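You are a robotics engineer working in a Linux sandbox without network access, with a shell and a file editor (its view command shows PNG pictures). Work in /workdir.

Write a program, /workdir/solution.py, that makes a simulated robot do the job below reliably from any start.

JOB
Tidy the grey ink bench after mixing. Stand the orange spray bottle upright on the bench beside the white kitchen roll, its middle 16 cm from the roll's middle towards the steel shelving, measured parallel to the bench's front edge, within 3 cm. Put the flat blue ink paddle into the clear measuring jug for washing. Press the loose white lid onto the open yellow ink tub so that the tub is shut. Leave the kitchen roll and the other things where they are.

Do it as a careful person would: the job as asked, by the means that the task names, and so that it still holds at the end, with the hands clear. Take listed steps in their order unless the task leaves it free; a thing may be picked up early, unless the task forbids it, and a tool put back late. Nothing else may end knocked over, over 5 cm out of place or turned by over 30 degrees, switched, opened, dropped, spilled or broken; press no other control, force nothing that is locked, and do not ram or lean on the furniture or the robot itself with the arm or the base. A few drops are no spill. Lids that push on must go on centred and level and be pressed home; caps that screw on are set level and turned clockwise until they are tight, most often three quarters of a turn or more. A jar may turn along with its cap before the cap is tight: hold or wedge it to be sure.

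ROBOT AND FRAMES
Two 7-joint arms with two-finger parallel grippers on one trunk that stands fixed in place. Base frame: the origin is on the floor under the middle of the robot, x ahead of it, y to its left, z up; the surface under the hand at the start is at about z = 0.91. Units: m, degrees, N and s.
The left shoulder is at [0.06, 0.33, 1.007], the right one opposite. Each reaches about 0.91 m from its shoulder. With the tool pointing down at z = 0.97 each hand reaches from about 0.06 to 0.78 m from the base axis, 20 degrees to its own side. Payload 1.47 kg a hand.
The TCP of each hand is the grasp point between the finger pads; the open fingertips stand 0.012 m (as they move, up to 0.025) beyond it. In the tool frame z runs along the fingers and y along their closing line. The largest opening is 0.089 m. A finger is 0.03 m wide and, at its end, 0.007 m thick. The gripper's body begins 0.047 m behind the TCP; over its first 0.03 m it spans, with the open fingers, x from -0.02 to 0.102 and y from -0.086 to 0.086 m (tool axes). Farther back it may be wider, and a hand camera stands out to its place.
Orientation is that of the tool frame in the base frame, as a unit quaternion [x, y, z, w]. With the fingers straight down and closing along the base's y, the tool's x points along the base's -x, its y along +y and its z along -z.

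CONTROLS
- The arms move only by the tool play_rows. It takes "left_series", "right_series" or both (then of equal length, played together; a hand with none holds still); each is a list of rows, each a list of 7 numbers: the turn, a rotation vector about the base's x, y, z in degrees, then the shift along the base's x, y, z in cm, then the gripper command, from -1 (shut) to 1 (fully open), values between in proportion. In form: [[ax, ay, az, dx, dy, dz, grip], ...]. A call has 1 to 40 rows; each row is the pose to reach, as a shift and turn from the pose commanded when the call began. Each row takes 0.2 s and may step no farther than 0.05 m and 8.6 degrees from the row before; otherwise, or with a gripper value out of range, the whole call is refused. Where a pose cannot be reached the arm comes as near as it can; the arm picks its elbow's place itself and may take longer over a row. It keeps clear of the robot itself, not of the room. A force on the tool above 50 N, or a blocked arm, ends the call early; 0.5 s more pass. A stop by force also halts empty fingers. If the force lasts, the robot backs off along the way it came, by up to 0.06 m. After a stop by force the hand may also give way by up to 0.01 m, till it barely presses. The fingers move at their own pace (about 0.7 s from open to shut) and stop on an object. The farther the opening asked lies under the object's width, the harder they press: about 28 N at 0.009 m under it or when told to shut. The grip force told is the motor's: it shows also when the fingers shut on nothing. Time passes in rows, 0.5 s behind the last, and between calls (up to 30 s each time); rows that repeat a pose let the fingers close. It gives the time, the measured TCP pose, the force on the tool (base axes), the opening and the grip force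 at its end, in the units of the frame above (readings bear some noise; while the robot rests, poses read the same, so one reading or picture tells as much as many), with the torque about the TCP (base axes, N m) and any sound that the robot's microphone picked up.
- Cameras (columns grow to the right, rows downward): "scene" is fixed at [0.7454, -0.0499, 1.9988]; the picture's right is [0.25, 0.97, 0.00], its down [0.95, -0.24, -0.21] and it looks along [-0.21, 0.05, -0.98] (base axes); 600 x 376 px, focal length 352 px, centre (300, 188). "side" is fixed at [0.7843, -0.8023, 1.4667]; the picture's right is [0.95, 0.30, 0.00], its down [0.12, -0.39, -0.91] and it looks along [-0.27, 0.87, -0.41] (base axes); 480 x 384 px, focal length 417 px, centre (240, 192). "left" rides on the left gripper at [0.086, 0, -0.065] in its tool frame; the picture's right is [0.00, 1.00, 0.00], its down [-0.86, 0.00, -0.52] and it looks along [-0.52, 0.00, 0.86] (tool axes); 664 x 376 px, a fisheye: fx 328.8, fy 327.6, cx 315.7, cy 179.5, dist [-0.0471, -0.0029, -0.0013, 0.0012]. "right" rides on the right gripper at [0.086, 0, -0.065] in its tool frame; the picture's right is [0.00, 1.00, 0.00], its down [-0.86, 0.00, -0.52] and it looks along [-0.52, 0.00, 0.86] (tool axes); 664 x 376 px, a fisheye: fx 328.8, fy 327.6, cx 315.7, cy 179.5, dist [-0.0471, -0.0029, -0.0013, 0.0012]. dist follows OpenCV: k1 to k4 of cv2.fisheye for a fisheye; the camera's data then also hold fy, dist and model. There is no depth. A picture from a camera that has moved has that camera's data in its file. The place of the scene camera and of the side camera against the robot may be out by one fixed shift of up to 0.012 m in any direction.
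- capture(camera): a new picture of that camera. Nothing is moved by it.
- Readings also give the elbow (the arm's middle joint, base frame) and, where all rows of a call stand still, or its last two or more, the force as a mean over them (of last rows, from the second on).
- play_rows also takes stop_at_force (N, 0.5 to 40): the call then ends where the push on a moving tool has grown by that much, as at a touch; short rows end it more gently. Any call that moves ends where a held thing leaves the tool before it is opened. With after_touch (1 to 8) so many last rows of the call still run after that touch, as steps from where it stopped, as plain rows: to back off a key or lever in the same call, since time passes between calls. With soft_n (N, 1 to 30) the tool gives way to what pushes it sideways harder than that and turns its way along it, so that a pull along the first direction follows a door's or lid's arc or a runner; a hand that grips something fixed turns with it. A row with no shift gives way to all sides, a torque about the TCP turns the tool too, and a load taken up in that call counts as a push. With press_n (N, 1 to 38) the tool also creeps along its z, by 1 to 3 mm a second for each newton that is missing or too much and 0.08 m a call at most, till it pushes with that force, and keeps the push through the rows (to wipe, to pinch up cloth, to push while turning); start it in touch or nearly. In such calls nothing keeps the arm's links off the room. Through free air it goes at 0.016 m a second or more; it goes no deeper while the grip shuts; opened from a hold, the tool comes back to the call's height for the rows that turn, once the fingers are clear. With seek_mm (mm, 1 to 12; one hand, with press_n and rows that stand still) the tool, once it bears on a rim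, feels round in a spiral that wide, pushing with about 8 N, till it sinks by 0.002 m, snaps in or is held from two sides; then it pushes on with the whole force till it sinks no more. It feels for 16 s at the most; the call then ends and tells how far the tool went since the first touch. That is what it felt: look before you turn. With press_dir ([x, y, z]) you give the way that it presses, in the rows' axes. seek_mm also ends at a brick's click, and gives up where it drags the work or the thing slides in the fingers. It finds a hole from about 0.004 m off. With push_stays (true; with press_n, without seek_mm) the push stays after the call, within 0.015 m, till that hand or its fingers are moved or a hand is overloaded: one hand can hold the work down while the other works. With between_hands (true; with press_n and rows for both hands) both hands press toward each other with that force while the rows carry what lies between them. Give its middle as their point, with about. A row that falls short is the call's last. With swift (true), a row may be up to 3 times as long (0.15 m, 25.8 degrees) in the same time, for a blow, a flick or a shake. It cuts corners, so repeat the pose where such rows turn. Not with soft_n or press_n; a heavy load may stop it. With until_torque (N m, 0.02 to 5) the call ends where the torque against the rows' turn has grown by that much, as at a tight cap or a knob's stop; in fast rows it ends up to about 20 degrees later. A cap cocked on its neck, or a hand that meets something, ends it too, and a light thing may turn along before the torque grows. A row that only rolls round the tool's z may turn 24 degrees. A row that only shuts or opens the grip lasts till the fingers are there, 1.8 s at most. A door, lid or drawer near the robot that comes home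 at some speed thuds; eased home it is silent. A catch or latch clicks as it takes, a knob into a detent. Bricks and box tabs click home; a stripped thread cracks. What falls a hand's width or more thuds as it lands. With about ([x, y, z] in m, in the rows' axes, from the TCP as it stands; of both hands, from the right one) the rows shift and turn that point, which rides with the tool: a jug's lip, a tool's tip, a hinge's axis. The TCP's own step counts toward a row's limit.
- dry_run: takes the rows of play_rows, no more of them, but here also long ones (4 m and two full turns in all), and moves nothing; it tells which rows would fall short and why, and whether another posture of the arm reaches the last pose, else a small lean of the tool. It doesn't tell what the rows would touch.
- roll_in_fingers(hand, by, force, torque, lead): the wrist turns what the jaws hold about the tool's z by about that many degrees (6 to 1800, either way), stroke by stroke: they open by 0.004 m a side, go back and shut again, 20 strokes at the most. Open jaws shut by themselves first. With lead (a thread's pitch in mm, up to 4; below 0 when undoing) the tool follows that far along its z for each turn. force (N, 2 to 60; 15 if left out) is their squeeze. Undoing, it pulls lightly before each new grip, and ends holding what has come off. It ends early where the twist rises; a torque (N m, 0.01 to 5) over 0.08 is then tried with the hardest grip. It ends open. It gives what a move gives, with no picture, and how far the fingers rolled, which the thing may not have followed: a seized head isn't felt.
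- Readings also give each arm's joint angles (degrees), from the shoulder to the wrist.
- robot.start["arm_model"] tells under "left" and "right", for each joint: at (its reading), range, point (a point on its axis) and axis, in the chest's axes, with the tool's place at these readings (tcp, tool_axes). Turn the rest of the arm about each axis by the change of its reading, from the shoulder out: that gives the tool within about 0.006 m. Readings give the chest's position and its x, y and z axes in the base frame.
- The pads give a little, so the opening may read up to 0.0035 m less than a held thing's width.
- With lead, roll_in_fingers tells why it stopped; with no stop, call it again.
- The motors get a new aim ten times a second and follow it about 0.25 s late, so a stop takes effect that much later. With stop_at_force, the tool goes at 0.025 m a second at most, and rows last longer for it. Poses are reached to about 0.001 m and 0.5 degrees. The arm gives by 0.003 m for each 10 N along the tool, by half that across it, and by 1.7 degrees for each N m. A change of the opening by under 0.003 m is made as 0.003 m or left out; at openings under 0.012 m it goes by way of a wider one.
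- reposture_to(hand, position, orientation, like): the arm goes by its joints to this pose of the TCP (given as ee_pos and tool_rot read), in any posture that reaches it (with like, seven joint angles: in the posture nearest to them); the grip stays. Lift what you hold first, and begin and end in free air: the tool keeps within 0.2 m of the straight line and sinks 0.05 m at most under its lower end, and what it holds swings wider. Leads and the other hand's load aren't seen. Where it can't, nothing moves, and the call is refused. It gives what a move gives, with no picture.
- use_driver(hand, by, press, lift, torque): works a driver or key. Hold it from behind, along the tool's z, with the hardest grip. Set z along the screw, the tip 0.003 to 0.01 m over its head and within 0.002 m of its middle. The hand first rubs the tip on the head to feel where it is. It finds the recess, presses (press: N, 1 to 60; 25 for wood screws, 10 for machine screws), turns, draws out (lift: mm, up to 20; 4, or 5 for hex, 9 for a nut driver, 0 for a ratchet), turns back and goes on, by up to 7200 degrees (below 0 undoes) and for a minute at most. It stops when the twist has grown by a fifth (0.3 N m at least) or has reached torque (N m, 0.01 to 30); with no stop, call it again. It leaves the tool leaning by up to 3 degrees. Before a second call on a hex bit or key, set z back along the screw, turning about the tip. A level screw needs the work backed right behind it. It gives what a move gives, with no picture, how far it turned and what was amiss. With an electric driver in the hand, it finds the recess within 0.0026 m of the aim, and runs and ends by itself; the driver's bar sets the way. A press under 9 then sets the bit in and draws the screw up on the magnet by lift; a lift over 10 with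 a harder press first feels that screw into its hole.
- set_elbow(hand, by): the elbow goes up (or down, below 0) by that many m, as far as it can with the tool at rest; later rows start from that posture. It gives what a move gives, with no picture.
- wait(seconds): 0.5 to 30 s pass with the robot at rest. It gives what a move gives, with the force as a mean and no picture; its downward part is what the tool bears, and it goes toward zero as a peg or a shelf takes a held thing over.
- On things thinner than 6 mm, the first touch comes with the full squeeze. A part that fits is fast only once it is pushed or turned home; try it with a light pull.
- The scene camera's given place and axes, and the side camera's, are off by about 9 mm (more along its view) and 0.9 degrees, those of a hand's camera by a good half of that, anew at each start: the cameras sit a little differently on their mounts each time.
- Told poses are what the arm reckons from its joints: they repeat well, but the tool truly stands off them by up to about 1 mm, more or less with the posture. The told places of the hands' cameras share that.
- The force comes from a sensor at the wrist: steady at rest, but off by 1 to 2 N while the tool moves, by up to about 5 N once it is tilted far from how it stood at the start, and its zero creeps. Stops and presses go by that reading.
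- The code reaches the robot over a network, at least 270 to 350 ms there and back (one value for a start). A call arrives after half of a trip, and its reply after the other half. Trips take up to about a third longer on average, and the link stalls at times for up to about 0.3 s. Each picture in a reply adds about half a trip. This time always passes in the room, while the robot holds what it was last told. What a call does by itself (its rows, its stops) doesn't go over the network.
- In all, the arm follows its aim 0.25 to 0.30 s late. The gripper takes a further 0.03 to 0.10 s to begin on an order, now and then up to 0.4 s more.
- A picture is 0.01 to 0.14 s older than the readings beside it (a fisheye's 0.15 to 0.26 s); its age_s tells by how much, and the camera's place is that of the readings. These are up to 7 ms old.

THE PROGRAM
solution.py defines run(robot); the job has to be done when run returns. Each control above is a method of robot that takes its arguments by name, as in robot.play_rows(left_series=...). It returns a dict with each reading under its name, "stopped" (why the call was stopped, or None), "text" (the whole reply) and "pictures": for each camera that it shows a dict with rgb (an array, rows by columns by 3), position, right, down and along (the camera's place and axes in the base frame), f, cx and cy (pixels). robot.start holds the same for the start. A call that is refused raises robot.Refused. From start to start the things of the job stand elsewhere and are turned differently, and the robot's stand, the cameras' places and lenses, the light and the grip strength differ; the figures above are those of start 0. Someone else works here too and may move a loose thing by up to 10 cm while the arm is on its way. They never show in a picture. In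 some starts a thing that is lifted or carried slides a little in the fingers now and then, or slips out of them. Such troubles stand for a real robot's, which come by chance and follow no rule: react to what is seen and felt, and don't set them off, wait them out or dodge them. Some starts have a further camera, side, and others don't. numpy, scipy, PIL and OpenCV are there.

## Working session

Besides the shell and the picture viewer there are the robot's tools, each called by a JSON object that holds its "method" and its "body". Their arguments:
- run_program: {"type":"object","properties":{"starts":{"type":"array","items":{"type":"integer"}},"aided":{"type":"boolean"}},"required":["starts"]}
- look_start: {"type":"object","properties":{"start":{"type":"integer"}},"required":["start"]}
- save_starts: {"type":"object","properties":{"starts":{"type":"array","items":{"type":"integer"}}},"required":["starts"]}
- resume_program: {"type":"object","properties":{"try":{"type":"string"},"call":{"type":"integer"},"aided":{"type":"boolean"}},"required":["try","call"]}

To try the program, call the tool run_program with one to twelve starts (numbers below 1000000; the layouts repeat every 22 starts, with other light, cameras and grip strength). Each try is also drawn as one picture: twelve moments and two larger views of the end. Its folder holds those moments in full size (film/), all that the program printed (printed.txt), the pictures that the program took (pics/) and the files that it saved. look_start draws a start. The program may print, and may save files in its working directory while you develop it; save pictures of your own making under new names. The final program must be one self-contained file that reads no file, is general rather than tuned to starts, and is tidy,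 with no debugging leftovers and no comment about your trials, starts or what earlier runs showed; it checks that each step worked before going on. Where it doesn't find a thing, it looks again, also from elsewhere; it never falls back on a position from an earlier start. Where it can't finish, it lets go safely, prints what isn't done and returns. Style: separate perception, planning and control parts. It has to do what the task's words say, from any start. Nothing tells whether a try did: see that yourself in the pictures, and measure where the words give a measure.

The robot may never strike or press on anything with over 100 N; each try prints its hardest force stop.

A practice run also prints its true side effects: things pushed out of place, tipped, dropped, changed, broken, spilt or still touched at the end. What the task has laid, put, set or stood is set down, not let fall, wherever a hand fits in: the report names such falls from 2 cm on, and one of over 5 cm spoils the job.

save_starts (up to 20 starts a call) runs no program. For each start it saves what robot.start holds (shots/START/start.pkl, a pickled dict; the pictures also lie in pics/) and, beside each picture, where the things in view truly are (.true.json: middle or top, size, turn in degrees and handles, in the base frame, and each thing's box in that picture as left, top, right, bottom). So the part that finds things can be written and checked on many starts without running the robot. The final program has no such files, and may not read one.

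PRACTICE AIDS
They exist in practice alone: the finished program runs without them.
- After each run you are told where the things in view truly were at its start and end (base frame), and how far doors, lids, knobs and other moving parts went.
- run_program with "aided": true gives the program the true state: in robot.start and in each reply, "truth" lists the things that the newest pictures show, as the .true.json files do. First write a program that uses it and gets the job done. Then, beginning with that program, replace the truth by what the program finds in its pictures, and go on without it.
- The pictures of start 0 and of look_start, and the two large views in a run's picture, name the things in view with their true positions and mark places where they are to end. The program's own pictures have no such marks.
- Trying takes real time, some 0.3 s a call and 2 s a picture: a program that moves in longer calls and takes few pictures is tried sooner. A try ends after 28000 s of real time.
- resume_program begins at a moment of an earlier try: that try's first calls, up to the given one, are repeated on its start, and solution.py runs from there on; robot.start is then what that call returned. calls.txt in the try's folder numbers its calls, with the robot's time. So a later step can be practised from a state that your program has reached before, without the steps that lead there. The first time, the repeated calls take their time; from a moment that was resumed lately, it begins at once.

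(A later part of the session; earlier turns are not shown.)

```bash
cd /workdir; cat src/p0_geometry.py
```

```text
"""Tidy the ink bench: stand the spray bottle beside the kitchen roll, put the
paddle into the measuring jug and press the lid onto the ink tub.

The file has five parts: geometry, perception, planning, control and the job.
Lengths are in metres, angles in radians, poses are 4 x 4 matrices in the base
frame, and most functions work on whole arrays of points or poses at once.
"""
import copy
import itertools
from contextlib import suppress
from functools import cached_property
from typing import Callable, NamedTuple

import cv2
import numpy as np
from scipy.ndimage import map_coordinates
from scipy.optimize import least_squares
from scipy.spatial import ConvexHull
from scipy.spatial.transform import Rotation
from scipy.special import expit, ndtr

# =============================================================================
# Geometry: poses, the shapes of the things and the shape of the robot
# =============================================================================

X, Y, Z = np.eye(3)
DEG = np.pi / 180
HANDS = ("left", "right")
OTHER = {"left": "right", "right": "left"}
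SIDE = {"left": 1.0, "right": -1.0}
BENCH = 0.91
OPEN = 0.0887


class Setback(Exception):
    """A step did not go as planned and has to be thought through again."""


def norm(vectors):
    return np.sqrt(np.einsum("...i,...i->...", vectors, vectors))


def unit(vectors):
    vectors = np.asarray(vectors, float)
    return vectors / (norm(vectors)[..., None] + 1e-12)


def rotation(vectors):
    """Rotation matrices from rotation vectors."""
    vectors = np.asarray(vectors, float)
    matrices = Rotation.from_rotvec(vectors.reshape(-1, 3)).as_matrix()
    return matrices.reshape(vectors.shape + (3,))


def rotation_vector(matrices):
    vectors = Rotation.from_matrix(matrices.reshape(-1, 3, 3)).as_rotvec()
    return vectors.reshape(matrices.shape[:-1])


def about(axis, angles):
    return rotation(np.multiply.outer(angles, axis))


def axes_from(z, x):
    """The frame with this z axis whose x axis lies nearest to the given one."""
    z, x = np.broadcast_arrays(unit(z), np.asarray(x, float))
    y = unit(np.cross(z, x))
    return np.stack([np.cross(y, z), y, z], -1)


def pose(position=(0, 0, 0), axes=np.eye(3)):
    position = np.asarray(position, float)
    count = np.broadcast_shapes(position.shape[:-1], axes.shape[:-2])
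    result = np.zeros(count + (4, 4))
    result[..., :3, :3], result[..., :3, 3], result[..., 3, 3] = axes, position, 1
    return result


def place_of(poses):
    return poses[..., :3, 3]


def axes_of(poses):
    return poses[..., :3, :3]


def shifted(poses, by):
    return pose(place_of(poses) + by, axes_of(poses))


def backed(poses, by):
    """Tool poses drawn back along the fingers."""
    return shifted(poses, -by * poses[..., :3, 2])


def inverse(poses):
    return np.linalg.inv(poses)


def transform(poses, points):
    """Points (..., n, 3) given in the frames of poses (..., 4, 4)."""
    return points @ axes_of(poses).swapaxes(-1, -2) + place_of(poses)[..., None, :]


def seen_from(one_pose, points):
    return (points - place_of(one_pose)) @ axes_of(one_pose)


def on_bench(x, y, yaw=0.0):
    return pose(np.stack(np.broadcast_arrays(x, y, BENCH), -1), about(Z, yaw))


def at_height(poses, height):
    return shifted(poses, (BENCH + height - poses[..., 2, 3:]) * Z)


def combine(*sides):
    """Signed distance from the signed distances along perpendicular directions."""
    sides = np.array(np.broadcast_arrays(*sides))
    return np.sqrt((np.maximum(sides, 0) ** 2).sum(0)) + np.minimum(sides.max(0), 0)


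def circle(count):
    angles = np.arange(count) * 2 * np.pi / count
    return np.c_[np.cos(angles), np.sin(angles), np.zeros(count)]


def lathed(*levels):
    """Corners of a round or oval piece, from (height, half width[, half depth]) levels."""
    return np.vstack([circle(32) * (level[1], level[-1], 0) + level[0] * Z for level in levels])


def mirrored(*corners):
    """Corners of a piece that is symmetric about its xz plane."""
    return np.vstack([np.array(corners) * (1, y, 1) for y in (-1, 1)])


def block(xs, half_width, zs):
    return mirrored(*itertools.product(xs, [half_width], zs))


def laid(corners):
    """An upright piece laid down along x."""
    return corners[..., [2, 0, 1]]


class Shape:
    """A union of convex pieces; the plain ones don't have the thing's telling colour."""

    def __init__(self, *coloured, plain=()):
        self.coloured, self.pieces = len(coloured), coloured + plain
        self.planes = [np.unique(ConvexHull(piece).equations.round(6), axis=0)
                       for piece in self.pieces]
        self.corners = np.vstack(self.pieces)
        self.middle = (self.corners.min(0) + self.corners.max(0)) / 2
        self.radius = norm(self.corners - self.middle).max()

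    def middle_at(self, poses):
        return transform(poses, self.middle[None])[..., 0, :]

    def distance(self, points):
        result = norm(points - self.middle) - self.radius
        near = result < 0.08
        result[near] = np.min([(points[near] @ planes[:, :3].T + planes[:, 3]).max(1)
                               for planes in self.planes], 0)
        return result


# Round things and the brush have their origin on the bench, and the jug's x points
# to its handle. The bottle's x runs from its foot to its head and its y towards the
# trigger. The paddle's x runs from its middle to the blade and its y across it.

TUB_RADIUS, TUB_HEIGHT, INK_LEVEL = 0.061, 0.107, 0.068
LID_RADIUS, LID_HEIGHT = 0.065, 0.0095
ROLL_RADIUS, ROLL_HEIGHT = 0.056, 0.23
LID_SEAT = TUB_HEIGHT - 0.005
JUG_RADIUS, JUG_HEIGHT, JUG_FLOOR = 0.058, 0.145, 0.006
PADDLE_HALF, HANDLE_WIDTH, BOTTLE_WIDTH, BOTTLE_DEPTH = 0.125, 0.022, 0.08, 0.052

SHAPES = {
    "bottle": Shape(
        laid(lathed((0.0, 0.0395, 0.025), (0.005, 0.0408, 0.0265), (0.0735, 0.041, 0.0265),
                    (0.085, 0.0385, 0.026), (0.1, 0.032, 0.023), (0.135, 0.0135))),
        laid(lathed((0.131, 0.0135), (0.166, 0.0135))),
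        laid(lathed((0.1635, 0.0165), (0.19, 0.0165))),
        laid(block((0.039, 0.044), 0.007, (0.156, 0.195))),
        laid(block((0.046, 0.0555), 0.007, (0.206, 0.22))),
        plain=(laid(block((-0.042, 0.046), 0.015, (0.19, 0.225))),)),
    "paddle": Shape(
        block((-PADDLE_HALF, 0.04), 0.011, (-0.005, 0.005)),
        mirrored(*[(x, y, z) for x, y in ((0.04, 0.011), (0.06, 0.022), (PADDLE_HALF, 0.022))
                   for z in (-0.002, 0.002)])),
    "brush": Shape(
        mirrored(*[(x, y, z) for z in (0.025, 0.034) for x, y in (
            (-0.081, 0.014), (-0.072, 0.023), (0.039, 0.031), (0.054, 0.027), (0.08, 0.006))]),
        mirrored((-0.074, 0.011, 0.034), (-0.068, 0.012, 0.073), (-0.052, 0.0095, 0.083),
                 (0.033, 0.0095, 0.083), (0.051, 0.012, 0.072), (0.064, 0.011, 0.034)),
        plain=(block((-0.075, 0.06), 0.026, (0.0, 0.025)),)),
    "jug": Shape(
        lathed((0.0, 0.051), (JUG_HEIGHT, JUG_RADIUS + 0.002)),
        block((-0.072, 0.102), 0.014, (0.12, JUG_HEIGHT)),
        block((0.08, 0.102), 0.014, (0.04, JUG_HEIGHT))),
    "tub": Shape(lathed((0.0, 0.055), (TUB_HEIGHT, TUB_RADIUS))),
    "lid": Shape(lathed((0.0, LID_RADIUS), (LID_HEIGHT, LID_RADIUS))),
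    "roll": Shape(lathed((0.0, ROLL_RADIUS), (ROLL_HEIGHT, ROLL_RADIUS))),
}

# The poses in which things come to rest, on a bench whose top is at zero.
FACES = pose(axes=about(X, np.array([0, np.pi])))
LYING = {"bottle": pose(0.032 * Z, about(Y, 5 * DEG)) @ FACES, "paddle": pose(0.0055 * Z) @ FACES,
         "brush": FACES[:1]}
RESTS = {**LYING, "bottle": (*LYING["bottle"], pose(axes=about(Y, -90 * DEG)))}

# Balls (x, y, z, radius) that cover what a hand may carry.
LOAD_BALLS = {
    "bottle": np.array(
        [(x, y, 0, 0.028) for x in (0.02, 0.05, 0.08) for y in (-0.016, 0.016)]
        + [(0.12, 0, 0, 0.026), (0.16, 0, 0, 0.02), (0.165, 0.042, 0, 0.013)]
        + [(0.207, y, 0, 0.021) for y in (-0.026, 0.008, 0.042)]),
    "paddle": np.array(
        [(x, 0, 0, 0.012) for x in np.arange(-0.115, 0.06, 0.03)]
        + [(x, y, 0, 0.012) for x in (0.08, 0.115) for y in (-0.012, 0.012)]),
    "brush": np.array([(x, 0, 0.03, 0.03) for x in (-0.052, -0.02, 0.02, 0.05)]),
    "lid": np.c_[circle(20) * (LID_RADIUS - 0.005) + 0.005 * Z, np.full(20, 0.006)],
}

# Balls (joint, x, y, z, radius) round the right arm's links; the left mirrors them.
LINK_BALLS = np.array([
    (0, 0, 0, -0.1, 0.06), (0, 0, 0, 0, 0.065),
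    (1, 0, 0.09, 0, 0.06), (1, 0, 0.09, 0.08, 0.06), (1, 0, 0, 0.12, 0.06),
    (1, 0, 0, 0.2, 0.06), (2, 0, 0, -0.04, 0.06), (2, 0.0525, 0, 0, 0.065),
    (3, 0, -0.07, 0, 0.06), (3, -0.04, -0.07, 0.07, 0.06), (3, -0.0775, 0, 0.1, 0.055),
    (3, -0.0775, 0, 0.16, 0.055), (4, 0, -0.025, -0.135, 0.05), (4, 0, -0.055, -0.07, 0.045),
    (4, 0, -0.05, 0, 0.05), (5, 0, 0.005, 0, 0.055), (5, -0.076, 0, -0.012, 0.05),
    (5, -0.076, 0, 0.045, 0.05)])
FINGER_BALLS = 12
CAMERA_IN_TOOL = pose((0.086, 0, -0.065), axes_from((-0.52, 0, 0.86), Y))


def fingertip_reach(opening):
    """How far the fingertips stand beyond the TCP."""
    return np.interp(opening, (0, 0.022, 0.045, 0.067, OPEN),
                     (0.0246, 0.0256, 0.024, 0.020, 0.0125))


def hand_balls(opening):
    """Balls round the gripper in the tool frame, those of the fingers first."""
    tip, half = fingertip_reach(opening), opening / 2
    balls = [(x * (0.015 - radius), y * (half + radius), tip - back, radius)
             for back, radius in ((0.004, 0.004), (0.02, 0.008), (0.04, 0.01))
             for x in (-1, 1) for y in (-1, 1)]
    for y in (-1, 1):
        balls += [(0, y * (half + 0.018), tip - 0.056, 0.017),               # knuckles
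                  (0, y * (0.047 + 0.62 * half), tip - 0.078, 0.016),
                  (-0.012, y * 0.014, -0.057, 0.011), (0.012, y * 0.014, -0.057, 0.011),
                  (0, y * 0.028, -0.075, 0.027), (0, y * 0.024, -0.11, 0.033),  # body
                  (0, y * 0.018, -0.15, 0.042),
                  (-0.049, y * 0.009, -0.092, 0.012), (-0.049, y * 0.009, -0.114, 0.012)]
    balls += [(0.09, 0, -0.078, 0.026), (0.064, 0, -0.115, 0.026)]           # camera
    return np.array(balls)


def room_in_hand(name, grasps, opening):
    """How far a thing stays from the gripper's body and camera in these grasps."""
    body = hand_balls(opening)[FINGER_BALLS:]
    return (SHAPES[name].distance(transform(grasps, body[:, :3])) - body[:, 3]).min(-1)


class Arm:
    """Kinematics of one arm, for many postures at once."""

    def __init__(self, hand, start):
        model = start["arm_model"][hand]
        chest = pose(start["chest position"], np.array(start["chest axes"]).T)
        points = transform(chest, np.array(model["point"] + [model["tcp"]]))
        axes = unit(model["axis"]) @ axes_of(chest).T
        tool = axes_of(chest) @ np.array(model["tool_axes"]).T
        for i, reading in enumerate(model["at"]):
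            undo = rotation(-axes[i] * reading * DEG)
            points[i + 1:] = (points[i + 1:] - points[i]) @ undo.T + points[i]
            axes[i + 1:] = axes[i + 1:] @ undo.T
            tool = undo @ tool
        self.shoulder, self.links, self.axes = points[0], np.diff(points, axis=0), axes
        self.tool = axes_from(tool[:, 2], tool[:, 0])
        self.cross = np.cross(np.eye(3), axes[:, None])
        self.limits = np.array(model["range"]).T * DEG
        self.link_balls = LINK_BALLS * (1, 1, -SIDE[hand], 1, 1)

    def frames(self, joints):
        """Places (n, 8, 3) and axes (n, 8, 3, 3) of the seven joints and the tool."""
        sin, cos = np.sin(joints)[..., None, None], np.cos(joints)[..., None, None]
        turns = np.eye(3) + sin * self.cross + (1 - cos) * (self.cross @ self.cross)
        places, axes = [np.tile(self.shoulder, (len(joints), 1))], [turns[:, 0]]
        for i in range(7):
            places.append(places[-1] + axes[-1] @ self.links[i])
            axes.append(axes[-1] @ (turns[:, i + 1] if i < 6 else self.tool))
        return np.stack(places, 1), np.stack(axes, 1)

    def follow(self, joints, paths):
        """Joints (n, k, 7) with which the controller would track tool paths
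        (n, k, 4, 4), moving them as little as it can, and by how much it misses."""
        joints = np.broadcast_to(joints, (len(paths), 7))
        postures, misses = [], []
        for targets in paths.swapaxes(0, 1):
            for _ in range(3):
                places, axes = self.frames(joints)
                turn = np.cross(axes[:, 7], axes_of(targets), axis=1).sum(2) / 2
                error = np.hstack([place_of(targets) - places[:, 7], 0.25 * turn])
                spin = np.einsum("nijk,ik->nij", axes[:, :7], self.axes)
                sweep = np.cross(spin, places[:, 7:] - places[:, :7])
                jacobian = np.concatenate([sweep, 0.25 * spin], 2)
                gram = jacobian.swapaxes(1, 2) @ jacobian + 2e-5 * np.eye(6)
                step = (jacobian @ np.linalg.solve(gram, error[..., None]))[..., 0]
                joints = joints + step / np.maximum(1, norm(step) / 0.5)[:, None]
            postures.append(joints)
            misses.append(norm(error))
        return np.stack(postures, 1), np.stack(misses, 1)

    def balls(self, joints, opening):
        """Centres (n, m, 3) and radii (m) of the balls round the hand, then the arm."""
        places, axes = self.frames(joints)
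        hand = hand_balls(opening)
        balls = np.vstack([hand, self.link_balls[:, 1:]])
        link = np.r_[np.full(len(hand), 7), self.link_balls[:, 0]].astype(int)
        offsets = np.einsum("nmij,mj->nmi", axes[:, link], balls[:, :3])
        return places[:, link] + offsets, balls[:, 3]


def raised(lids):
    """Whether lids are up at the tub's rim rather than down on the bench."""
    return bool(np.all(lids[..., 2, 3] > BENCH + TUB_HEIGHT / 2))


class Scene:
    """What is known of the bench and of the things on it."""

    def __init__(self):
        self.things, self.carried = {}, None
        self.front = self.wall = self.end = None
        self.brush_home = None    # where the brush stood before anything was dropped

    def resting(self):
        return [name for name in self.things if name != self.carried]

    def distance(self, points, skip=()):
        """How far points are from the furniture and the things, the bench top apart."""
        x, y, z = np.moveaxis(points, -1, 0)
        if self.front is None:
            return np.minimum(combine(0.2 - x, z - BENCH - ROLL_HEIGHT - 0.03), 0.82 - x)
        shelving = combine(self.front + 0.15 - x, y - self.end)
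        sundries = combine(self.front - x, y - self.end - 0.27, z - BENCH - 0.095)
        result = np.minimum(self.wall - x, np.minimum(shelving, sundries))
        for name, where in self.things.items():
            if name not in skip:
                result = np.minimum(result, SHAPES[name].distance(seen_from(where, points)))
        return result

    def note_drop(self, name):
        """A thing has fallen: it may lie anywhere, and may have struck the brush."""
        del self.things[name]
        if self.brush_home is None:
            self.brush_home = self.things.get("brush")

    def covered(self):
        """Whether the lid lies on the tub."""
        return {"tub", "lid"} <= set(self.resting()) and raised(self.things["lid"])

    def infer_tub(self):
        """A lid that lies up at the rim hides the tub, and tells where that is."""
        if "lid" in self.resting() and raised(self.things["lid"]):
            self.things["tub"] = at_height(self.things["lid"], 0.0)

    def inset(self, points):
        """How far inside the bench's outline points lie, seen from above."""
        x, y = points[..., 0], points[..., 1]
        return np.minimum(np.minimum(x - self.front, self.wall - x), y - self.end)
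```

```bash
cd /workdir; cat src/p2b_places.py
```

```text
# ----- Picking and placing with one hand -----

BACK_OFF = 0.07
LIFT = 0.04 * Z
APPROACH_OPENING = {"bottle": OPEN, "paddle": 0.052, "brush": 0.056, "neck": 0.042}
NECK, NECK_WIDTH = 0.148 * X, 0.032    # in the bottle's frame; the pads may meet its collar
BOTTLE_FROM_ROLL = np.array([0.0, -0.16, 0.0])
# Closing line, distance from the foot, depth and cost. The bottle balances at 0.085 m.
BOTTLE_GRIPS = ((Z, 0.085, -0.012, 0.0), (Y, 0.085, 0.003, 0.35), (Y, 0.085, 0.0, 0.5),
                (Y, 0.085, -0.005, 3.5), (Y, 0.073, -0.002, 8.0))
# Places (x, z) in a handle's middle, and how far beyond them the fingertips go.
HANDLE_GRIPS = {"paddle": [(x, 0.0, 0.0043) for x in (-0.098, -0.082, -0.02)],
                "brush": [(-0.005, 0.073, 0.018)]}


class Options(NamedTuple):
    """Alternative poses, each with a cost and the offset from which it is approached."""
    poses: np.ndarray
    costs: np.ndarray
    rises: np.ndarray

    def take(self, index):
        return Options(*(part[index] for part in self))

    def best(self, count, extra=0.0):
        """The cheapest few that stay possible with these extra costs, which are added."""
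        costs = self.costs + extra
        order = np.argsort(costs)[:count]
        return self._replace(costs=costs).take(order[costs[order] < BLOCKED])


def options(poses, costs=0.0, rise=LIFT):
    poses = np.reshape(poses, (-1, 4, 4))
    return Options(poses, np.zeros(len(poses)) + costs, np.tile(rise, (len(poses), 1)))


def joined(groups):
    return Options(*map(np.concatenate, zip(*groups)))


def grasp_axes(across, tilt, face, roll):
    """Tool axes that close across a thing and lean towards its x by a tilt."""
    along = face * np.cross(X, across) * np.cos(tilt) + X * np.sin(tilt)
    return axes_from(along, np.cross(roll * across, along))


def grasps_of(name):
    """Tool poses in a thing's frame at which the fingers can take it."""
    grasps, costs, ways = [], [], list(itertools.product((-1, 1), (-1, 1)))
    for tilt, (face, roll) in itertools.product(np.arange(-35, 56, 5) * DEG, ways):
        if name == "bottle":
            for across, x, depth, cost in BOTTLE_GRIPS:
                middle = x * X + face * np.cross(X, across) * depth
                grasps.append(pose(middle, grasp_axes(across, tilt, face, roll)))
                costs.append(0.5 * tilt ** 2 + cost)
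        else:
            for x, z, depth in HANDLE_GRIPS[name]:
                tip = x * X + (z + face * (depth - 0.015 * abs(np.sin(tilt)))) * Z
                grasps.append(backed(pose(tip, grasp_axes(Y, tilt, face, roll)),
                                     fingertip_reach(HANDLE_WIDTH)))
                costs.append(1.2 * tilt ** 2 - 3 * x)
    grasps = options(grasps, costs)
    room = room_in_hand(name, grasps.poses, APPROACH_OPENING[name])
    return grasps.best(len(room), np.exp(-np.maximum(room, 0) / 0.004) + BLOCKED * (room < 0.002))


def neck_grasps():
    """Tool poses in the bottle's frame at which the fingertips can take its neck."""
    tilts, leans, rolls = np.array([*itertools.product(
        np.arange(-30, 31, 10) * DEG, np.arange(0, 360, 7.5) * DEG, (-1, 1))]).T
    axes = about(X, leans) @ grasp_axes(Y, tilts[:, None], 1, rolls[:, None])
    grasps = backed(pose(NECK, axes), fingertip_reach(NECK_WIDTH) - 0.008)
    return options(grasps, tilts ** 2)


def part_at(name, grasp):
    return "neck" if name == "bottle" and grasp[0, 3] > 0.12 else name


def held_width(name, grasp):
    """The opening that a grasp on a thing should give."""
    return {"bottle": np.hypot(BOTTLE_WIDTH * grasp[1, 1], BOTTLE_DEPTH * grasp[2, 1]),
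            "neck": NECK_WIDTH}.get(part_at(name, grasp), HANDLE_WIDTH)


def room_for(name, poses, scene, skip=()):
    balls = LOAD_BALLS[name]
    return (scene.distance(transform(poses, balls[:, :3]), (name, *skip)) - balls[:, 3]).min(-1)


def crowding(room, scale):
    return 3 * np.exp(-np.maximum(room, 0) / scale) + BLOCKED * (room < 0.002)


def lifts_of(name, scene):
    """The least lifts that free a thing from its neighbours, straight up or a little to a
    side; those that lead away from the neighbours are the cheaper."""
    here, sides = scene.things[name], np.vstack([0 * X, 0.014 * circle(6)])
    lifts = LIFT + sides[:, None] + np.outer(np.arange(0, 0.11, 0.015), Z)
    room = room_for(name, shifted(here, lifts), scene)
    lifts = lifts[np.arange(len(sides)), np.minimum(room, 0.004).argmax(1)]
    nearness = expit(-room_for(name, shifted(here, sides), scene) / 0.01)
    return Options(np.tile(here, (len(sides), 1, 1)), 30 * norm(lifts) + 3 * nearness, lifts)


def bottle_goal(scene):
    return place_of(scene.things["roll"]) + BOTTLE_FROM_ROLL


def goals_of(name, scene):
    """The poses in which a thing counts as put away."""
    headings = about(Z, np.arange(0, 360, 15) * DEG)
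    if name == "bottle":
        offsets = np.repeat(np.vstack([0 * X, 0.011 * circle(4)]), len(headings), 0)
        upright = np.tile(headings, (5, 1, 1)) @ axes_of(RESTS[name][-1])
        poses = pose(bottle_goal(scene) + offsets, upright) @ pose(-SHAPES[name].middle[1] / 2 * Y)
        room = room_for(name, poses, scene)
        return options(poses, 150 * norm(offsets) + crowding(room, 0.006), 0.05 * Z).best(120)
    if name == "brush":
        offsets = np.vstack([0 * X, 0.012 * circle(8)])
        poses = shifted(scene.brush_home, offsets)
        return options(poses, 50 * norm(offsets) + crowding(room_for(name, poses, scene), 0.01))
    lean = pose(axes=about(Y, 63 * DEG)) @ FACES
    tips = pose(place_of(scene.things["jug"]), headings) @ pose((0.026, 0, JUG_FLOOR + 0.001))
    poses = (tips[:, None] @ lean @ pose(-PADDLE_HALF * X)).reshape(-1, 4, 4)
    costs = crowding(room_for(name, poses, scene, skip=("jug",)), 0.01)
    if "tub" in scene.things:
        handle_ends = place_of(poses @ pose(-PADDLE_HALF * X))
        apart = norm((handle_ends - place_of(scene.things["tub"]))[:, :2])
        costs += 25 * np.maximum(0.24 - apart, 0)
    return options(poses, costs, (JUG_HEIGHT + 0.03) * Z).best(48)


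def free_spots(name, scene, places, headings, random):
    """The poses in which a thing can lie free at some of the places, headed those ways."""
    poses = (on_bench(*places.T[:2], headings) @ pose(-SHAPES[name].middle[0] * X)
             @ random.choice(LYING[name], len(places)))
    inset = scene.inset(transform(poses, LOAD_BALLS[name][:, :3])).min(1) - 0.03
    room = np.minimum(room_for(name, poses, scene), inset)
    free = np.flatnonzero(room > 0.01)[:500]
    return options(poses[free], crowding(room[free], 0.015))


def spots_for(name, scene, random, count=30000):
    """Places all over the bench where a thing can be laid down in between."""
    places = grid(((scene.front, 0.74), (-0.32, 0.5)), 0.008, BENCH).reshape(-1, 3)
    places = random.choice(places[scene.distance(places + 0.005 * Z, (name,)) > 0.03], count)
    spots = free_spots(name, scene, places, random.uniform(-np.pi, np.pi, count), random)
    here = scene.things[name]
    detour = norm(SHAPES[name].middle_at(spots.poses) - place_of(here))
    crossing = np.mean(room_for(name, line(here, spots.poses, 8), scene) < 0, axis=1)
    return spots._replace(costs=spots.costs + 2 * detour + 3 * crossing)


class Transfer(NamedTuple):
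    """With which hand and grasp a thing is taken, the path to it and where it may go."""
    cost: float
    hand: str
    grasp: np.ndarray
    lift: np.ndarray
    path: np.ndarray
    destinations: tuple    # groups of places; for a drag, the one pose in which it ends


class Transfers:
    """Chooses hand, grasp and destination for a thing. Where no grasp serves both for
    picking it up and for its goal, it goes by way of a spot where it is taken anew."""

    RELAY_COST = 7.0

    def __init__(self, planner):
        self.planner, self.scene = planner, planner.scene
        self.failures = []    # thing, hand and grasp of each try that came to nothing

    def legs(self, name, tools, rises):
        """The straight ways out of grasping poses: back along the fingers, and up."""
        skip = (name,)
        return [Leg(np.concatenate([tools[:, None], line(tools, ends, 3)], 1),
                    APPROACH_OPENING[name], skip, low=True)
                for ends in (backed(tools, BACK_OFF), shifted(tools, rises))]

    def visits(self, hand, name, grasps, places):
        """Costs (grasps, places) of the hand holding the thing at each of the places."""
        tools = (places.poses[None] @ grasps.poses[:, None]).reshape(-1, 4, 4)
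        rises = np.tile(places.rises, (len(grasps.poses), 1))
        costs = np.full(len(tools), BLOCKED)
        likely = self.planner.plausible(hand, tools, APPROACH_OPENING[name], (name,))
        if likely.any():
            joints = self.planner.postures(hand, tools[likely])
            costs[likely] = sum(self.planner.rate(hand, joints, leg._replace(alone=True))[1]
                                for leg in self.legs(name, tools[likely], rises[likely])) / 2
            costs[costs >= BLOCKED / 2] = BLOCKED
        return costs.reshape(len(grasps.poses), len(places.poses))

    def cheapest_visits(self, hand, name, grasps, places):
        """For each grasp, the cost of the best of the places."""
        return (self.visits(hand, name, grasps, places) + places.costs).min(1, initial=BLOCKED)

    def destinations(self, name):
        """The goals, the spots from which one more transfer reaches a goal, and any other
        spots, each with the cost of what is then still to do."""
        goals, grasps = goals_of(name, self.scene), grasps_of(name)
        spots = spots_for(name, self.scene, self.planner.random)
        onward = np.full(len(spots.poses), BLOCKED)
        for hand in HANDS:
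            last = grasps.best(24, self.cheapest_visits(hand, name, grasps, goals))
            leaving = self.visits(hand, name, last, spots) + last.costs[:, None]
            onward = np.minimum(onward, leaving.min(0, initial=BLOCKED))
        remote = 40 * np.abs(SHAPES[name].middle_at(spots.poses)[:, 0] - 0.5)
        return (goals, spots.best(200, onward + self.RELAY_COST),
                spots.best(100, remote + 3 * self.RELAY_COST))

    def refuges(self, name, origin, count=3000):
        """Destinations for a poorly held thing, rated by how far it has to move and turn."""
        here, random = self.scene.things[name], self.planner.random
        places = random.normal(SHAPES[name].middle_at(here), 0.08, (count, 3))
        headings = np.arctan2(here[1, 0], here[0, 0]) + 0.3 * random.standard_cauchy(count)
        spots = joined([options(origin), free_spots(name, self.scene, places, headings, random)])
        heights = np.clip(here[2, 3] - spots.poses[:, 2, 3], 0.01, LIFT[2])
        refuges = joined([spots._replace(rises=np.outer(heights, Z)), goals_of(name, self.scene)])
        return (refuges.best(count, 60 * displacement(name, here, refuges.poses)),)

    def grasps(self, name, hand):
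        """The grasps on a thing, those dearer that are like one that has failed."""
        grasps = grasps_of(name)
        alike = [norm(rotation_vector(axes_of(inverse(failed) @ grasps.poses))) < 12 * DEG
                 for *which, failed in self.failures if which == [name, hand]]
        return grasps._replace(costs=grasps.costs + 2 * np.sum(alike, 0))

    def picks(self, name, destinations):
        """Promising hands, grasps and lifts for the thing where it is now, with their costs."""
        here, choices = lifts_of(name, self.scene), []
        places = joined(destinations)
        for hand in HANDS:
            grasps = self.grasps(name, hand)
            lifting = self.visits(hand, name, grasps, here) + here.costs
            usable = grasps._replace(rises=here.rises[lifting.argmin(1)]).best(40, lifting.min(1))
            for grasp, cost, lift in zip(*usable):
                onward = self.cheapest_visits(hand, name, options(grasp), places)[0]
                choices.append((cost + onward, hand, grasp, lift, cost))
        choices.sort(key=lambda choice: choice[0])
        return [choice for cost, *choice in choices[:24] if cost < BLOCKED]

    def plan(self, name):
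        """The best transfer among those that were thought through to their end. A bottle
        that no hand can lift is dragged."""
        destinations, transfers = self.destinations(name), []
        for hand, grasp, lift, cost in self.picks(name, destinations):
            if len(transfers) < 6:
                with suppress(Setback):
                    way, lifted = self.way_to_pick(hand, name, grasp, lift)
                    onward, _ = self.way_to_place(hand, name, grasp, destinations, lifted)
                    cost += way.cost + onward.cost
                    transfers.append(Transfer(cost, hand, grasp, lift, way.path, destinations))
        if not transfers and name == "bottle":
            return self.plan_drag()
        if not transfers:
            raise Setback(f"neither hand can take the {name}")
        return min(transfers, key=lambda transfer: transfer.cost)

    def drag_ends(self):
        """Places to which the bottle can be dragged, rated by how well it is taken there."""
        here, random = self.scene.things["bottle"], self.planner.random
        neck = pose(transform(here, NECK[None])[0])
        moves = pose(random.uniform(-0.15, 0.15, (2000, 3)) * (1, 1, 0),
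                     about(Z, random.normal(0, 12 * DEG, 2000)))
        ends = neck @ moves @ inverse(neck) @ here
        room = room_for("bottle", line(here, ends, 10), self.scene)
        free = room.min(1) >= min(room_for("bottle", here, self.scene), 0.005)
        inside = self.scene.inset(SHAPES["bottle"].middle_at(ends)) > 0.14
        ends = options(ends, crowding(room[:, -1], 0.015) + 10 * norm(place_of(moves)))
        ends, grasps = ends.best(150, BLOCKED * ~(free & inside)), grasps_of("bottle")
        taking = np.min([self.visits(hand, "bottle", grasps, ends) for hand in HANDS], 0)
        return ends.best(6, (taking + grasps.costs[:, None]).min(0))

    def plan_drag(self):
        """The best way to drag the bottle by its neck to a handier place."""
        here, opening = self.scene.things["bottle"], APPROACH_OPENING["neck"]
        ends, necks, drags = self.drag_ends(), neck_grasps(), []
        for hand in HANDS:
            usable = self.planner.plausible(hand, here @ necks.poses, opening)
            which, where = np.nonzero(np.outer(usable, ends.costs))
            first, last = here @ necks.poses[which], ends.poses[where] @ necks.poses[which]
            legs = [Leg(line(backed(first, BACK_OFF), first), opening, low=True)] + [
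                Leg(paths, opening, ("bottle",), low=True)
                for paths in (line(first, last), line(last, backed(last, BACK_OFF)))]
            with suppress(Setback):
                way = self.planner.route(
                    hand, backed(first, BACK_OFF), then=legs, tries=400, polish=2,
                    costs=necks.costs[which] + ends.costs[where],
                    stance=self.planner.stance(hand)._replace(opening=opening))
                drags.append(Transfer(way.cost, hand, necks.poses[which[way.index]], 0.002 * Z,
                                      way.path, ends.poses[where[way.index]]))
        if not drags:
            raise Setback("neither hand can take the bottle")
        return min(drags, key=lambda drag: drag.cost)

    def way_to_pick(self, hand, name, grasp, lift):
        """The route to just before a grasp, and the arm's stance once the thing is lifted."""
        tool = self.scene.things[name] @ grasp
        back, up = self.legs(name, tool[None], lift)
        stance = self.planner.stance(hand)._replace(opening=APPROACH_OPENING[name])
        way = self.planner.route(hand, back.paths[:, -1], stance=stance,
                                 then=(back._replace(paths=back.paths[:, ::-1]), up))
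        return way, Stance(up.paths[0, -1], way.joints, held_width(name, grasp))

    def way_to_place(self, hand, name, grasp, destinations, stance=None, direct=False):
        """The route with the thing to above a place, and that place. The destinations
        are groups of places, the better kinds first."""
        balls = LOAD_BALLS[name]
        load = np.c_[seen_from(grasp, balls[:, :3]), balls[:, 3]]
        ways = []
        for places in destinations:
            places = places.best(10, self.visits(hand, name, options(grasp), places)[0])
            if len(places.poses) and not any(way.cost < 3 * places.costs[0] for way, _ in ways):
                back, up = self.legs(name, places.poses @ grasp, places.rises)
                with suppress(Setback):
                    way = self.planner.route(hand, up.paths[:, -1], (name,), load, tries=300,
                                             then=(up._replace(paths=up.paths[:, ::-1]), back),
                                             costs=2 * places.costs, stance=stance,
                                             polish=1 if stance else 5, direct=direct)
                    ways.append((way, places.poses[way.index]))
        if not ways:
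            raise Setback(f"there is nowhere to put the {name} as it is held")
        return min(ways, key=lambda choice: choice[0].cost)
```

```bash
cd /workdir; sed -n 1,300p src/p4_job.py
```

```text
# =============================================================================
# The job: its steps, each checked and if need be tried again
# =============================================================================

THINGS = ("bottle", "paddle", "brush", "tub", "roll", "lid", "jug")
STATIONS = (
    (("left", ready_pose("left")), ("right", ready_pose("right"))),
    (("left", reaching((0.58, 0.36, 1.31), 35 * DEG, 15 * DEG)),
     ("right", reaching((0.58, -0.10, 1.31), 48 * DEG, 20 * DEG))),
    (("right", reaching((0.58, -0.32, 1.31), 35 * DEG, -10 * DEG)),
     ("left", reaching((0.58, 0.10, 1.31), 48 * DEG, -20 * DEG))),
    (("left", reaching((0.36, 0.40, 1.31), 30 * DEG, -10 * DEG)),
     ("right", reaching((0.36, 0.0, 1.26), 25 * DEG, 45 * DEG))))
NEEDED_FOR = {"bottle": ["roll"], "brush": [], "paddle": ["jug"], "lid": ["tub"]}
GUARD = 8.0              # a push of so many newtons ends a move close to things
SLIDE_ALLOWED = {"bottle": 0.011, "paddle": 0.02, "brush": 0.02}
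REGRIPS = 7              # how often things that have slid farther are set down and taken anew
HOOKINGS = ((1, 0.0), (-1, 0.0), (1, 0.003), (-1, -0.003), (1, 0.0))    # way, offset sideways


class Worker:
    """Moves the arms about and keeps the scene true; the steps build on this."""

    def __init__(self, robot):
        self.driver, self.scene = Driver(robot), Scene()
        self.eyes, self.planner = Eyes(self.driver, self.scene), Planner(self.driver, self.scene)
        self.things = self.scene.things
        self.busy = ()    # the hands that must stay where they are
        self.vain_searches = 0

    def go(self, hand, tool, **options):
        try:
            route = self.planner.route(hand, tool, **options)
        except Setback:
            self.driver.move({hand: self.planner.way_out(hand).path})
            route = self.planner.route(hand, tool, **options)
        self.driver.move({hand: route.path})

    def free_hands(self):
        return [hand for hand in HANDS if hand not in self.busy]

    def release(self):
        self.busy, self.scene.carried = (), None

    def stand_aside(self):
        """Take the free hands out of the way, the higher one first."""
        for hand in sorted(self.free_hands(), key=lambda hand: -self.driver.pose(hand)[2, 3]):
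            if norm(place_of(self.driver.pose(hand) - aside_pose(hand))) > 0.01:
                self.go(hand, aside_pose(hand), homing=1.0)

    def tour(self):
        """Views of the whole bench from many sides."""
        views = []
        for station in STATIONS:
            for hand, tool in station:
                if hand not in self.busy:
                    with suppress(Setback):
                        self.go(hand, tool)
            views += self.eyes.look(*self.free_hands())
        with suppress(Setback):
            self.stand_aside()
        return views + self.eyes.look(*self.eyes.fixed)

    def survey(self):
        first = [self.eyes.view(*item) for item in self.driver.robot.start["pictures"].items()]
        views = self.tour()
        self.eyes.learn_room(first + views)
        self.eyes.find(views, THINGS)

    def require(self, *names):
        """Make sure that these things are in the scene, looking for them if they are not."""
        for name in names:
            if name not in self.things:
                self.stand_aside()
                self.eyes.find(self.eyes.look(), [name])
                if name in self.things:
                    self.relocate(name)
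        if not all(name in self.things for name in names):
            views = self.tour()
            missing = self.eyes.review(views, self.scene.resting()).missing
            self.eyes.find(views, [name for name in THINGS
                                   if name in missing or name not in self.things])
        for name in names:
            if name not in self.things:
                self.vain_searches += 1
                raise Setback(f"the {name} is nowhere to be seen")

    def close_views(self, target, distance=0.3, slants=(0.3, 0.6)):
        """Views of a place from nearby, taken with whichever free hand gets there best."""
        views = []
        for slant in slants:
            routes = {}
            for hand in self.free_hands():
                with suppress(Setback):
                    routes[hand] = self.planner.viewpoint(hand, target, distance, slant)
            if routes:
                hand = min(routes, key=lambda hand: routes[hand].cost)
                self.driver.move({hand: routes[hand].path})
                views += self.eyes.look(hand)
        return views

    def relocate(self, name):
        """Look closely at a thing that is in doubt; it is struck out if it isn't there."""
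        self.stand_aside()
        views = self.eyes.look(*self.eyes.fixed)
        self.eyes.review(views, [name])
        close = self.close_views(SHAPES[name].middle_at(self.things[name]))
        if not self.eyes.review(views + close, [name]).missing:
            self.eyes.measure(views + close, name)
        elif close or not self.busy:
            self.eyes.find(views + close, [name])
        self.stand_aside()

    def confirm(self, *needed):
        """Check with all cameras that things are where they were thought to be, and look
        closer if needed ones don't show. Gives the views, unless something has been moved."""
        views, before = self.eyes.look(), dict(self.things)
        moved, missing, unseen = self.eyes.review(views, self.scene.resting())
        for name in moved + [name for name in missing + unseen if name in needed]:
            self.relocate(name)
        for name, was in before.items():
            if name not in self.things or has_moved(name, was, self.things[name]):
                raise Setback(f"the {name} is not where it was")
        return views


class Hold(NamedTuple):
    """What a hand holds, and the tool's pose in the frame of that thing."""
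    name: str
    hand: str
    grasp: np.ndarray


class Carrier:
    """Takes a thing with one hand, and one stage nearer to where it belongs."""

    def __init__(self, worker):
        self.worker, self.driver, self.eyes = worker, worker.driver, worker.eyes
        self.things, self.transfers = worker.things, Transfers(worker.planner)
        self.hold, self.opening = None, OPEN    # how far the fingers open to come and go
        self.origin = self.first_grasp = None   # how the thing lay and was held when taken
        self.regrips = 0

    def advance(self, name):
        try:
            self.worker.require(name, *NEEDED_FOR[name])
        except Setback:
            self.let_go()    # with both hands free the search goes better
            raise
        try:
            destinations = None if self.hold else self.pick(name)
            if part_at(name, self.first_grasp) == "neck":
                self.drag(destinations)
                return
            self.regard()
            if self.is_loose():
                self.regrips += 1
                self.place(self.transfers.refuges(name, self.origin))
            else:
                self.place(destinations or self.transfers.destinations(name), *NEEDED_FOR[name])
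        finally:
            self.follow_load()

    def pick(self, name):
        """Take hold of a thing; gives the destinations with which that was planned."""
        self.worker.stand_aside()
        _, hand, grasp, lift, path, destinations = self.transfers.plan(name)
        self.opening = APPROACH_OPENING[part_at(name, grasp)]
        self.driver.grip(hand, self.opening)
        self.driver.move({hand: path})
        self.worker.busy = (hand,)
        try:
            self.reach(hand, name, grasp)
        except Setback:
            self.transfers.failures.append((name, hand, grasp))
            self.withdraw(hand)
            raise
        tool, self.origin = self.driver.pose(hand), self.things[name]
        self.first_grasp = inverse(self.origin) @ tool
        self.hold, self.worker.scene.carried = Hold(name, hand, self.first_grasp), name
        self.driver.play({hand: shifted(tool, lift)}, 0.2)
        return destinations

    def drag(self, end):
        _, hand, grasp = self.hold
        with suppress(Setback):
            self.driver.move({hand: shifted(end @ grasp, 0.002 * Z)}, 0.12,
                             stop_at_force=1.5 * GUARD)
        self.follow_load()
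        self.withdraw(hand)

    def reach(self, hand, name, grasp):
        """Close in on a thing, correcting by what the hand's camera shows, and grip it."""
        self.eyes.measure(self.worker.confirm(name), name)
        for distance in (BACK_OFF / 2, 0.0):
            self.driver.move({hand: backed(self.things[name] @ grasp, distance)}, 0.15,
                             stop_at_force=GUARD)
            if self.eyes.measure(self.eyes.look(hand), name) is False:
                raise Setback(f"the {name} is no longer before the fingers")
        self.driver.grip(hand, 0.0)
        if abs(self.driver.opening(hand) - held_width(name, grasp)) > 0.008:
            raise Setback(f"the fingers did not close on the {name} as they should")

    def withdraw(self, hand, clear=None):
        """Open the fingers and move away, by default back along them."""
        self.driver.grip(hand, self.opening)
        self.hold = None
        self.worker.release()
        clear = backed(self.driver.pose(hand), BACK_OFF) if clear is None else clear
        self.driver.play({hand: clear}, 0.15, stop_at_force=GUARD)

    def follow_load(self):
        """Move what is held along in the scene, or strike it out if it has slipped away."""
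        if self.hold:
            name, hand, grasp = self.hold
            self.things[name] = self.driver.pose(hand) @ inverse(grasp)
            if self.driver.has_lost(hand, held_width(name, self.first_grasp)):
                self.get_clear(name, hand)
                self.worker.scene.note_drop(name)
                raise Setback(f"the {name} has slipped out of the fingers")

    def get_clear(self, name, hand):
        """Take a hand away from a thing that has slipped. The fingers close after it and
        may catch it by a thinner part: then they let it down, open a little, and leave
        square to its length, so as not to hook anything that stands out from it."""
        self.driver.settle()
        tool, thing = self.driver.pose(hand), self.things[name]
        self.opening = min(self.driver.opening(hand) + 0.02, OPEN)
        if self.driver.opening(hand) < 0.006:
            away = 0.07 * Z + 0.02 * unit(self.driver.arms[hand].shoulder - place_of(tool))
        else:
            self.driver.touch(hand, at_height(tool, 0.02), force=2.0)
            away = 0.08 * unit(np.cross(thing[:3, 0], np.cross(thing[:3, 0], tool[:3, 2])))
            away[2] = max(away[2], 0.0)
        self.withdraw(hand, shifted(self.driver.pose(hand), away))
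        fall = transform(thing, SHAPES[name].corners)[:, 2].min() - BENCH
        self.things[name] = shifted(thing, -fall * Z)
        with suppress(Setback):
            self.worker.stand_aside()

    def regard(self, views=None):
        """Update how the thing sits in the fingers; gives the thing's pose."""
        self.follow_load()
        name, hand, grasp = self.hold
        views = views or self.eyes.look(hand, *self.eyes.fixed)
        self.hold = self.hold._replace(grasp=self.eyes.grasp_seen(views, hand, name, grasp))
        self.follow_load()
        return self.things[name]

    def is_loose(self):
        """Whether the thing has slid so far that it had better be taken anew."""
        slide = norm(place_of(self.hold.grasp - self.first_grasp))
        return slide > SLIDE_ALLOWED[self.hold.name] and self.regrips < REGRIPS

    def check_grasp(self, planned):
        name, _, grasp = self.hold
        if displacement(name, inverse(planned), inverse(grasp)) > 0.02:
            raise Setback(f"the {name} has shifted in the fingers")

    def place(self, destinations, *needed):
        """Carry the thing to a destination, watching it on the way, and set it down."""
        name, hand, planned = self.hold
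        urgent = self.is_loose()
        way, goal = self.transfers.way_to_place(hand, name, planned, destinations, direct=urgent)
        *stages, last = np.array_split(way.path, 1 if urgent else 3)
        for stage in stages:
            self.driver.move({hand: stage}, 0.6)
            self.regard()
            self.check_grasp(planned)
            if self.is_loose():
                raise Setback(f"the {name} has slid in the fingers")
        self.driver.move({hand: last}, 0.6)
        self.follow_load()
        self.regard(self.worker.confirm(*needed))
        self.check_grasp(planned)
        self.lower(goal)
        self.withdraw(hand)

    def lower(self, goal):
        """Set the thing down from above, and take it up again unless it rests as planned."""
        name, hand, grasp = self.hold
        tool = goal @ grasp
        above = shifted(tool, (self.driver.pose(hand) - tool)[2, 3] * Z)
        self.driver.move({hand: above}, 0.3)
        touched = self.driver.touch(hand, tool, beyond=0.015 if name == "bottle" else 0.004)
        self.follow_load()
        if name == "bottle":
            rests = touched and displacement(name, goal, self.regard()) < 0.014
        else:
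            rests = displacement(name, goal, self.things[name]) < 0.015
        if not rests:
            self.driver.move({hand: above}, 0.25)
            raise Setback(f"the {name} did not come to rest as planned")

    def let_go(self):
        """Put what is still held back where it came from, or else down where it is."""
        if self.hold:
            with suppress(Setback):
```

```bash
cd /workdir; sed -n 300,570p src/p4_job.py
```

```text
            with suppress(Setback):
                self.regard()
                self.place([options(self.origin)])
        if self.hold:
            hand = self.hold.hand
            self.driver.touch(hand, at_height(self.driver.pose(hand), 0.02))
            self.follow_load()
            self.withdraw(hand)


class Closer:
    """Brings the lid onto the tub and presses it home."""

    def __init__(self, worker):
        self.worker, self.driver, self.eyes = worker, worker.driver, worker.eyes
        self.things, self.lidding = worker.things, Lidding(worker.planner)
        self.pressed = self.home = False
        self.hanging = 0.0    # what the hands read as borne while the lid hangs free

    def advance(self, _):
        self.worker.require("lid", "tub")
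        self.worker.stand_aside()
        if self.worker.scene.covered() and not self.pressed:
            self.press()
            return
        clamp = self.lidding.clamp()
        slide = place_of(clamp.lid - self.things["lid"])
        if norm(slide) > 0.001:
            self.slide(slide)
        else:
            self.bring(clamp)

    def push_down(self, forces, slide=0 * Z):
        """Push on the lid's middle with shut fingers, with one force after the other
        until it snaps; gives the height down to which the fingertips came."""
        top = place_of(self.things["lid"]) + LID_HEIGHT * Z
        hand, tools = self.lidding.best_finger(top, top + slide)
        self.driver.grip(hand, 0.0)
        self.driver.move({hand: self.lidding.way_to_finger(hand, tools, slide)})
        self.worker.busy, snaps = (hand,), self.driver.snaps
        try:
            self.worker.confirm("lid")
            if not self.driver.touch(hand, shifted(self.driver.pose(hand), -0.05 * Z)):
                raise Setback("the fingers did not meet the lid")
            for force in forces:
                if self.driver.snaps == snaps:
                    self.driver.press(hand, force, slide)
            return self.driver.pose(hand)[2, 3] - fingertip_reach(0) - BENCH
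        finally:
            self.worker.busy = ()
            self.driver.move({hand: shifted(self.driver.pose(hand), 0.06 * Z)}, 0.4)

    def slide(self, slide):
        self.push_down([6.0], slide)
        self.things["lid"] = shifted(self.things["lid"], slide)

    def press(self):
        snaps = self.driver.snaps
        height = self.push_down([24.0, 34.0])
        self.pressed = True
        self.home = self.driver.snaps > snaps or height < LID_SEAT + LID_HEIGHT - 0.0005
        if not self.home:
            raise Setback("the lid did not snap home")
        self.things["lid"] = at_height(self.things["lid"], LID_SEAT)

    def spread(self, lid, rise=0.0, pace=0.15, **options):
        """Bring both hands to just outside the edge of a lid."""
        self.driver.span = WIDE
        self.driver.move({hand: clamp_pose(hand, shifted(lid, rise * Z), WIDE) for hand in HANDS},
                         pace, **options)

    def bring(self, clamp):
        for hand in HANDS:
            self.driver.grip(hand, CLAMP_OPENING)
            self.driver.move({hand: self.lidding.way_to_clamp(hand, clamp)})
        self.worker.busy, self.driver.span = HANDS, WIDE
        self.pressed = self.home = False
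        try:
            self.take(clamp)
            self.deliver(clamp)
        finally:
            self.let_go()

    def take(self, clamp):
        self.eyes.measure(self.worker.confirm("lid"), "lid")
        lid = pose(place_of(self.things["lid"]), axes_of(clamp.lid))
        self.spread(lid, 0.09)
        self.spread(lid, stop_at_force=GUARD)
        if self.eyes.measure(self.eyes.look(*HANDS), "lid") is False:
            raise Setback("the lid is no longer between the hands")
        self.driver.tare()
        self.driver.carry(lid, 0.06, CLAMP_RADIUS)
        self.worker.scene.carried = "lid"
        self.tighten(lid)

    def tighten(self, lid):
        """Close in on the lid until the hands squeeze it firmly."""
        for _ in range(7):
            self.things["lid"] = self.driver.clamped()[0]
            if self.driver.squeeze() > 0.75 * SQUEEZE:
                return
            self.driver.carry(lid)
        del self.things["lid"]
        raise Setback("the hands do not hold the lid")

    def carry(self, goal, pace):
        for _ in range(3):
            arrived = self.driver.carry(goal, pace)
            self.tighten(goal if arrived else self.driver.clamped()[0])
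            if arrived:
                return
        raise Setback("the lid cannot be carried on")

    def carry_to(self, place, height):
        """Take the lid across at carrying height, and then to that height over a place."""
        if norm(place_of(place - self.things["lid"])[:2]) > 0.012:
            self.carry(at_height(self.things["lid"], CARRY_HEIGHT), 0.3)
            self.carry(at_height(place, CARRY_HEIGHT), 0.4)
        self.carry(at_height(place, height), 0.3)

    def deliver(self, clamp):
        """Lay the lid on the tub; if that fails, take it back to where it lay."""
        origin = self.things["lid"]
        try:
            for way, offset in HOOKINGS:
                clamp = self.sight_tub(clamp)
                if self.hook(clamp.tub @ pose(offset * Y), way):
                    break
            self.set_down()
        except Setback:
            if "lid" in self.things:
                self.carry_to(origin, origin[2, 3] - BENCH)
            raise

    def sight_tub(self, clamp):
        """Hold the lid high over the tub, following that if it has been moved; gives the
        clamp with the tub where the cameras then show it."""
        for _ in range(3):
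            self.carry_to(pose(place_of(self.things["tub"]), axes_of(clamp.tub)), LOOK_HEIGHT)
            views = self.eyes.look()
            if self.eyes.measure(views, "tub"):
                return clamp._replace(tub=pose(place_of(self.things["tub"]), axes_of(clamp.tub)))
            if self.eyes.review(views, ["tub"]).missing:
                break
            clamp = self.lidding.onward()
        del self.things["tub"]
        raise Setback("the tub is not where it was")

    def hook(self, tub, way):
        """Dip the lid's edge outside the rim, draw it against the rim, which centres it,
        and level it; tells whether it has then sunk over the rim all round."""
        self.carry(hooked(tub, way, 0.004, -0.004, HOOK_TILT), 0.3)
        self.hanging = self.driver.borne()
        for depth in (0.002, 0.0035):
            self.carry(hooked(tub, way, 0.004, depth, HOOK_TILT), 0.05)
            if self.bears():
                break
        self.carry(hooked(tub, way, -0.004, depth, HOOK_TILT), 0.03)
        self.carry(hooked(tub, way, -0.005, 0.0035, HOOK_TILT / 3), 0.05)
        self.carry(hooked(tub, way, -0.006, 0.0035, 0.0), 0.05)
        return not self.bears()

    def bears(self):
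        """Whether something pushes against the lid from below."""
        return self.driver.borne() - self.hanging > 2.0

    def set_down(self):
        """Let the lid down step by step below the rim's level, until the tub bears it."""
        for depth in np.arange(0.005, 0.013, 0.0015):
            if self.bears():
                return
            self.carry(at_height(self.things["lid"], TUB_HEIGHT - depth), 0.05)
        raise Setback("the lid does not come to rest on the tub")

    def let_go(self):
        """Open the clamp and draw the hands up out of it."""
        if self.worker.busy == HANDS:
            self.worker.release()
            self.worker.scene.infer_tub()
            lid = self.driver.clamped()[0]
            self.driver.carry(lid, 0.1, WIDE)
            self.spread(lid, 0.08, 0.4)


class Step(NamedTuple):
    words: str
    doer: object
    is_done: Callable


class Job:
    """Goes through the steps in their order and tells what is left undone."""

    ROUNDS, SEARCHES, PASSES = 15, 4, 3

    def __init__(self, robot):
        self.worker = Worker(robot)
        self.things = self.worker.things
        self.carrier, self.closer = Carrier(self.worker), Closer(self.worker)
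        self.steps = {
            "bottle": Step("stand the bottle beside the roll", self.carrier, self.bottle_stands),
            "brush": Step("put the brush back", self.carrier, self.brush_is_back),
            "paddle": Step("put the paddle into the jug", self.carrier, self.paddle_is_in),
            "lid": Step("press the lid onto the tub", self.closer, self.tub_is_shut)}

    def bottle_stands(self):
        bottle = self.things["bottle"]
        return (bottle[2, 0] > np.cos(10 * DEG)
                and norm(place_of(bottle) - bottle_goal(self.worker.scene)) < 0.022)

    def brush_is_back(self):
        offset = inverse(self.worker.scene.brush_home) @ self.things["brush"]
        return norm(place_of(offset)) < 0.035 and offset[0, 0] > np.cos(20 * DEG)

    def paddle_is_in(self):
        """Whether the paddle stands steeply and passes through the inside of the jug."""
        paddle = inverse(self.things["jug"]) @ self.things["paddle"]
        middle, length = place_of(paddle), paddle[:3, 0]
        if abs(length[2]) < 0.6:
            return False
        halfway_up = middle + length * (JUG_HEIGHT / 2 - middle[2]) / length[2]
        return norm(halfway_up[:2]) < 0.8 * JUG_RADIUS

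    def tub_is_shut(self):
        return self.closer.home and self.worker.scene.covered()

    def is_done(self, name):
        if name == "brush" and self.worker.scene.brush_home is None:
            return True
        known = {name, *NEEDED_FOR[name]} <= set(self.worker.scene.resting())
        return known and self.steps[name].is_done()

    @staticmethod
    def attempt(action, *arguments):
        """No failure ends the job: the robot has to get to letting go and telling."""
        try:
            action(*arguments)
        except Exception as error:
            print(f"{type(error).__name__}: {error}.")

    def look_over(self, name):
        if name in self.things:
            self.worker.relocate(name)
        self.worker.require(name, *NEEDED_FOR[name])
        self.worker.confirm(*NEEDED_FOR[name])

    def work_on(self, name):
        doer, self.worker.vain_searches = self.steps[name].doer, 0
        for _ in range(self.ROUNDS):
            if self.is_done(name) or self.worker.vain_searches >= self.SEARCHES:
                break
            self.attempt(doer.advance, name)
            if not self.worker.busy:
                self.attempt(self.look_over, name)
        self.attempt(doer.let_go)

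    def run(self):
        self.attempt(self.worker.survey)
        for _ in range(self.PASSES):
            for name in self.steps:
                self.work_on(name)
            self.attempt(self.worker.stand_aside)
            self.attempt(self.worker.confirm, *THINGS)
            undone = [step.words for name, step in self.steps.items() if not self.is_done(name)]
            if not undone:
                break
        print("Not done: " + "; ".join(undone) if undone else "The bench is tidy.")


def run(robot):
    Job(robot).run()
```

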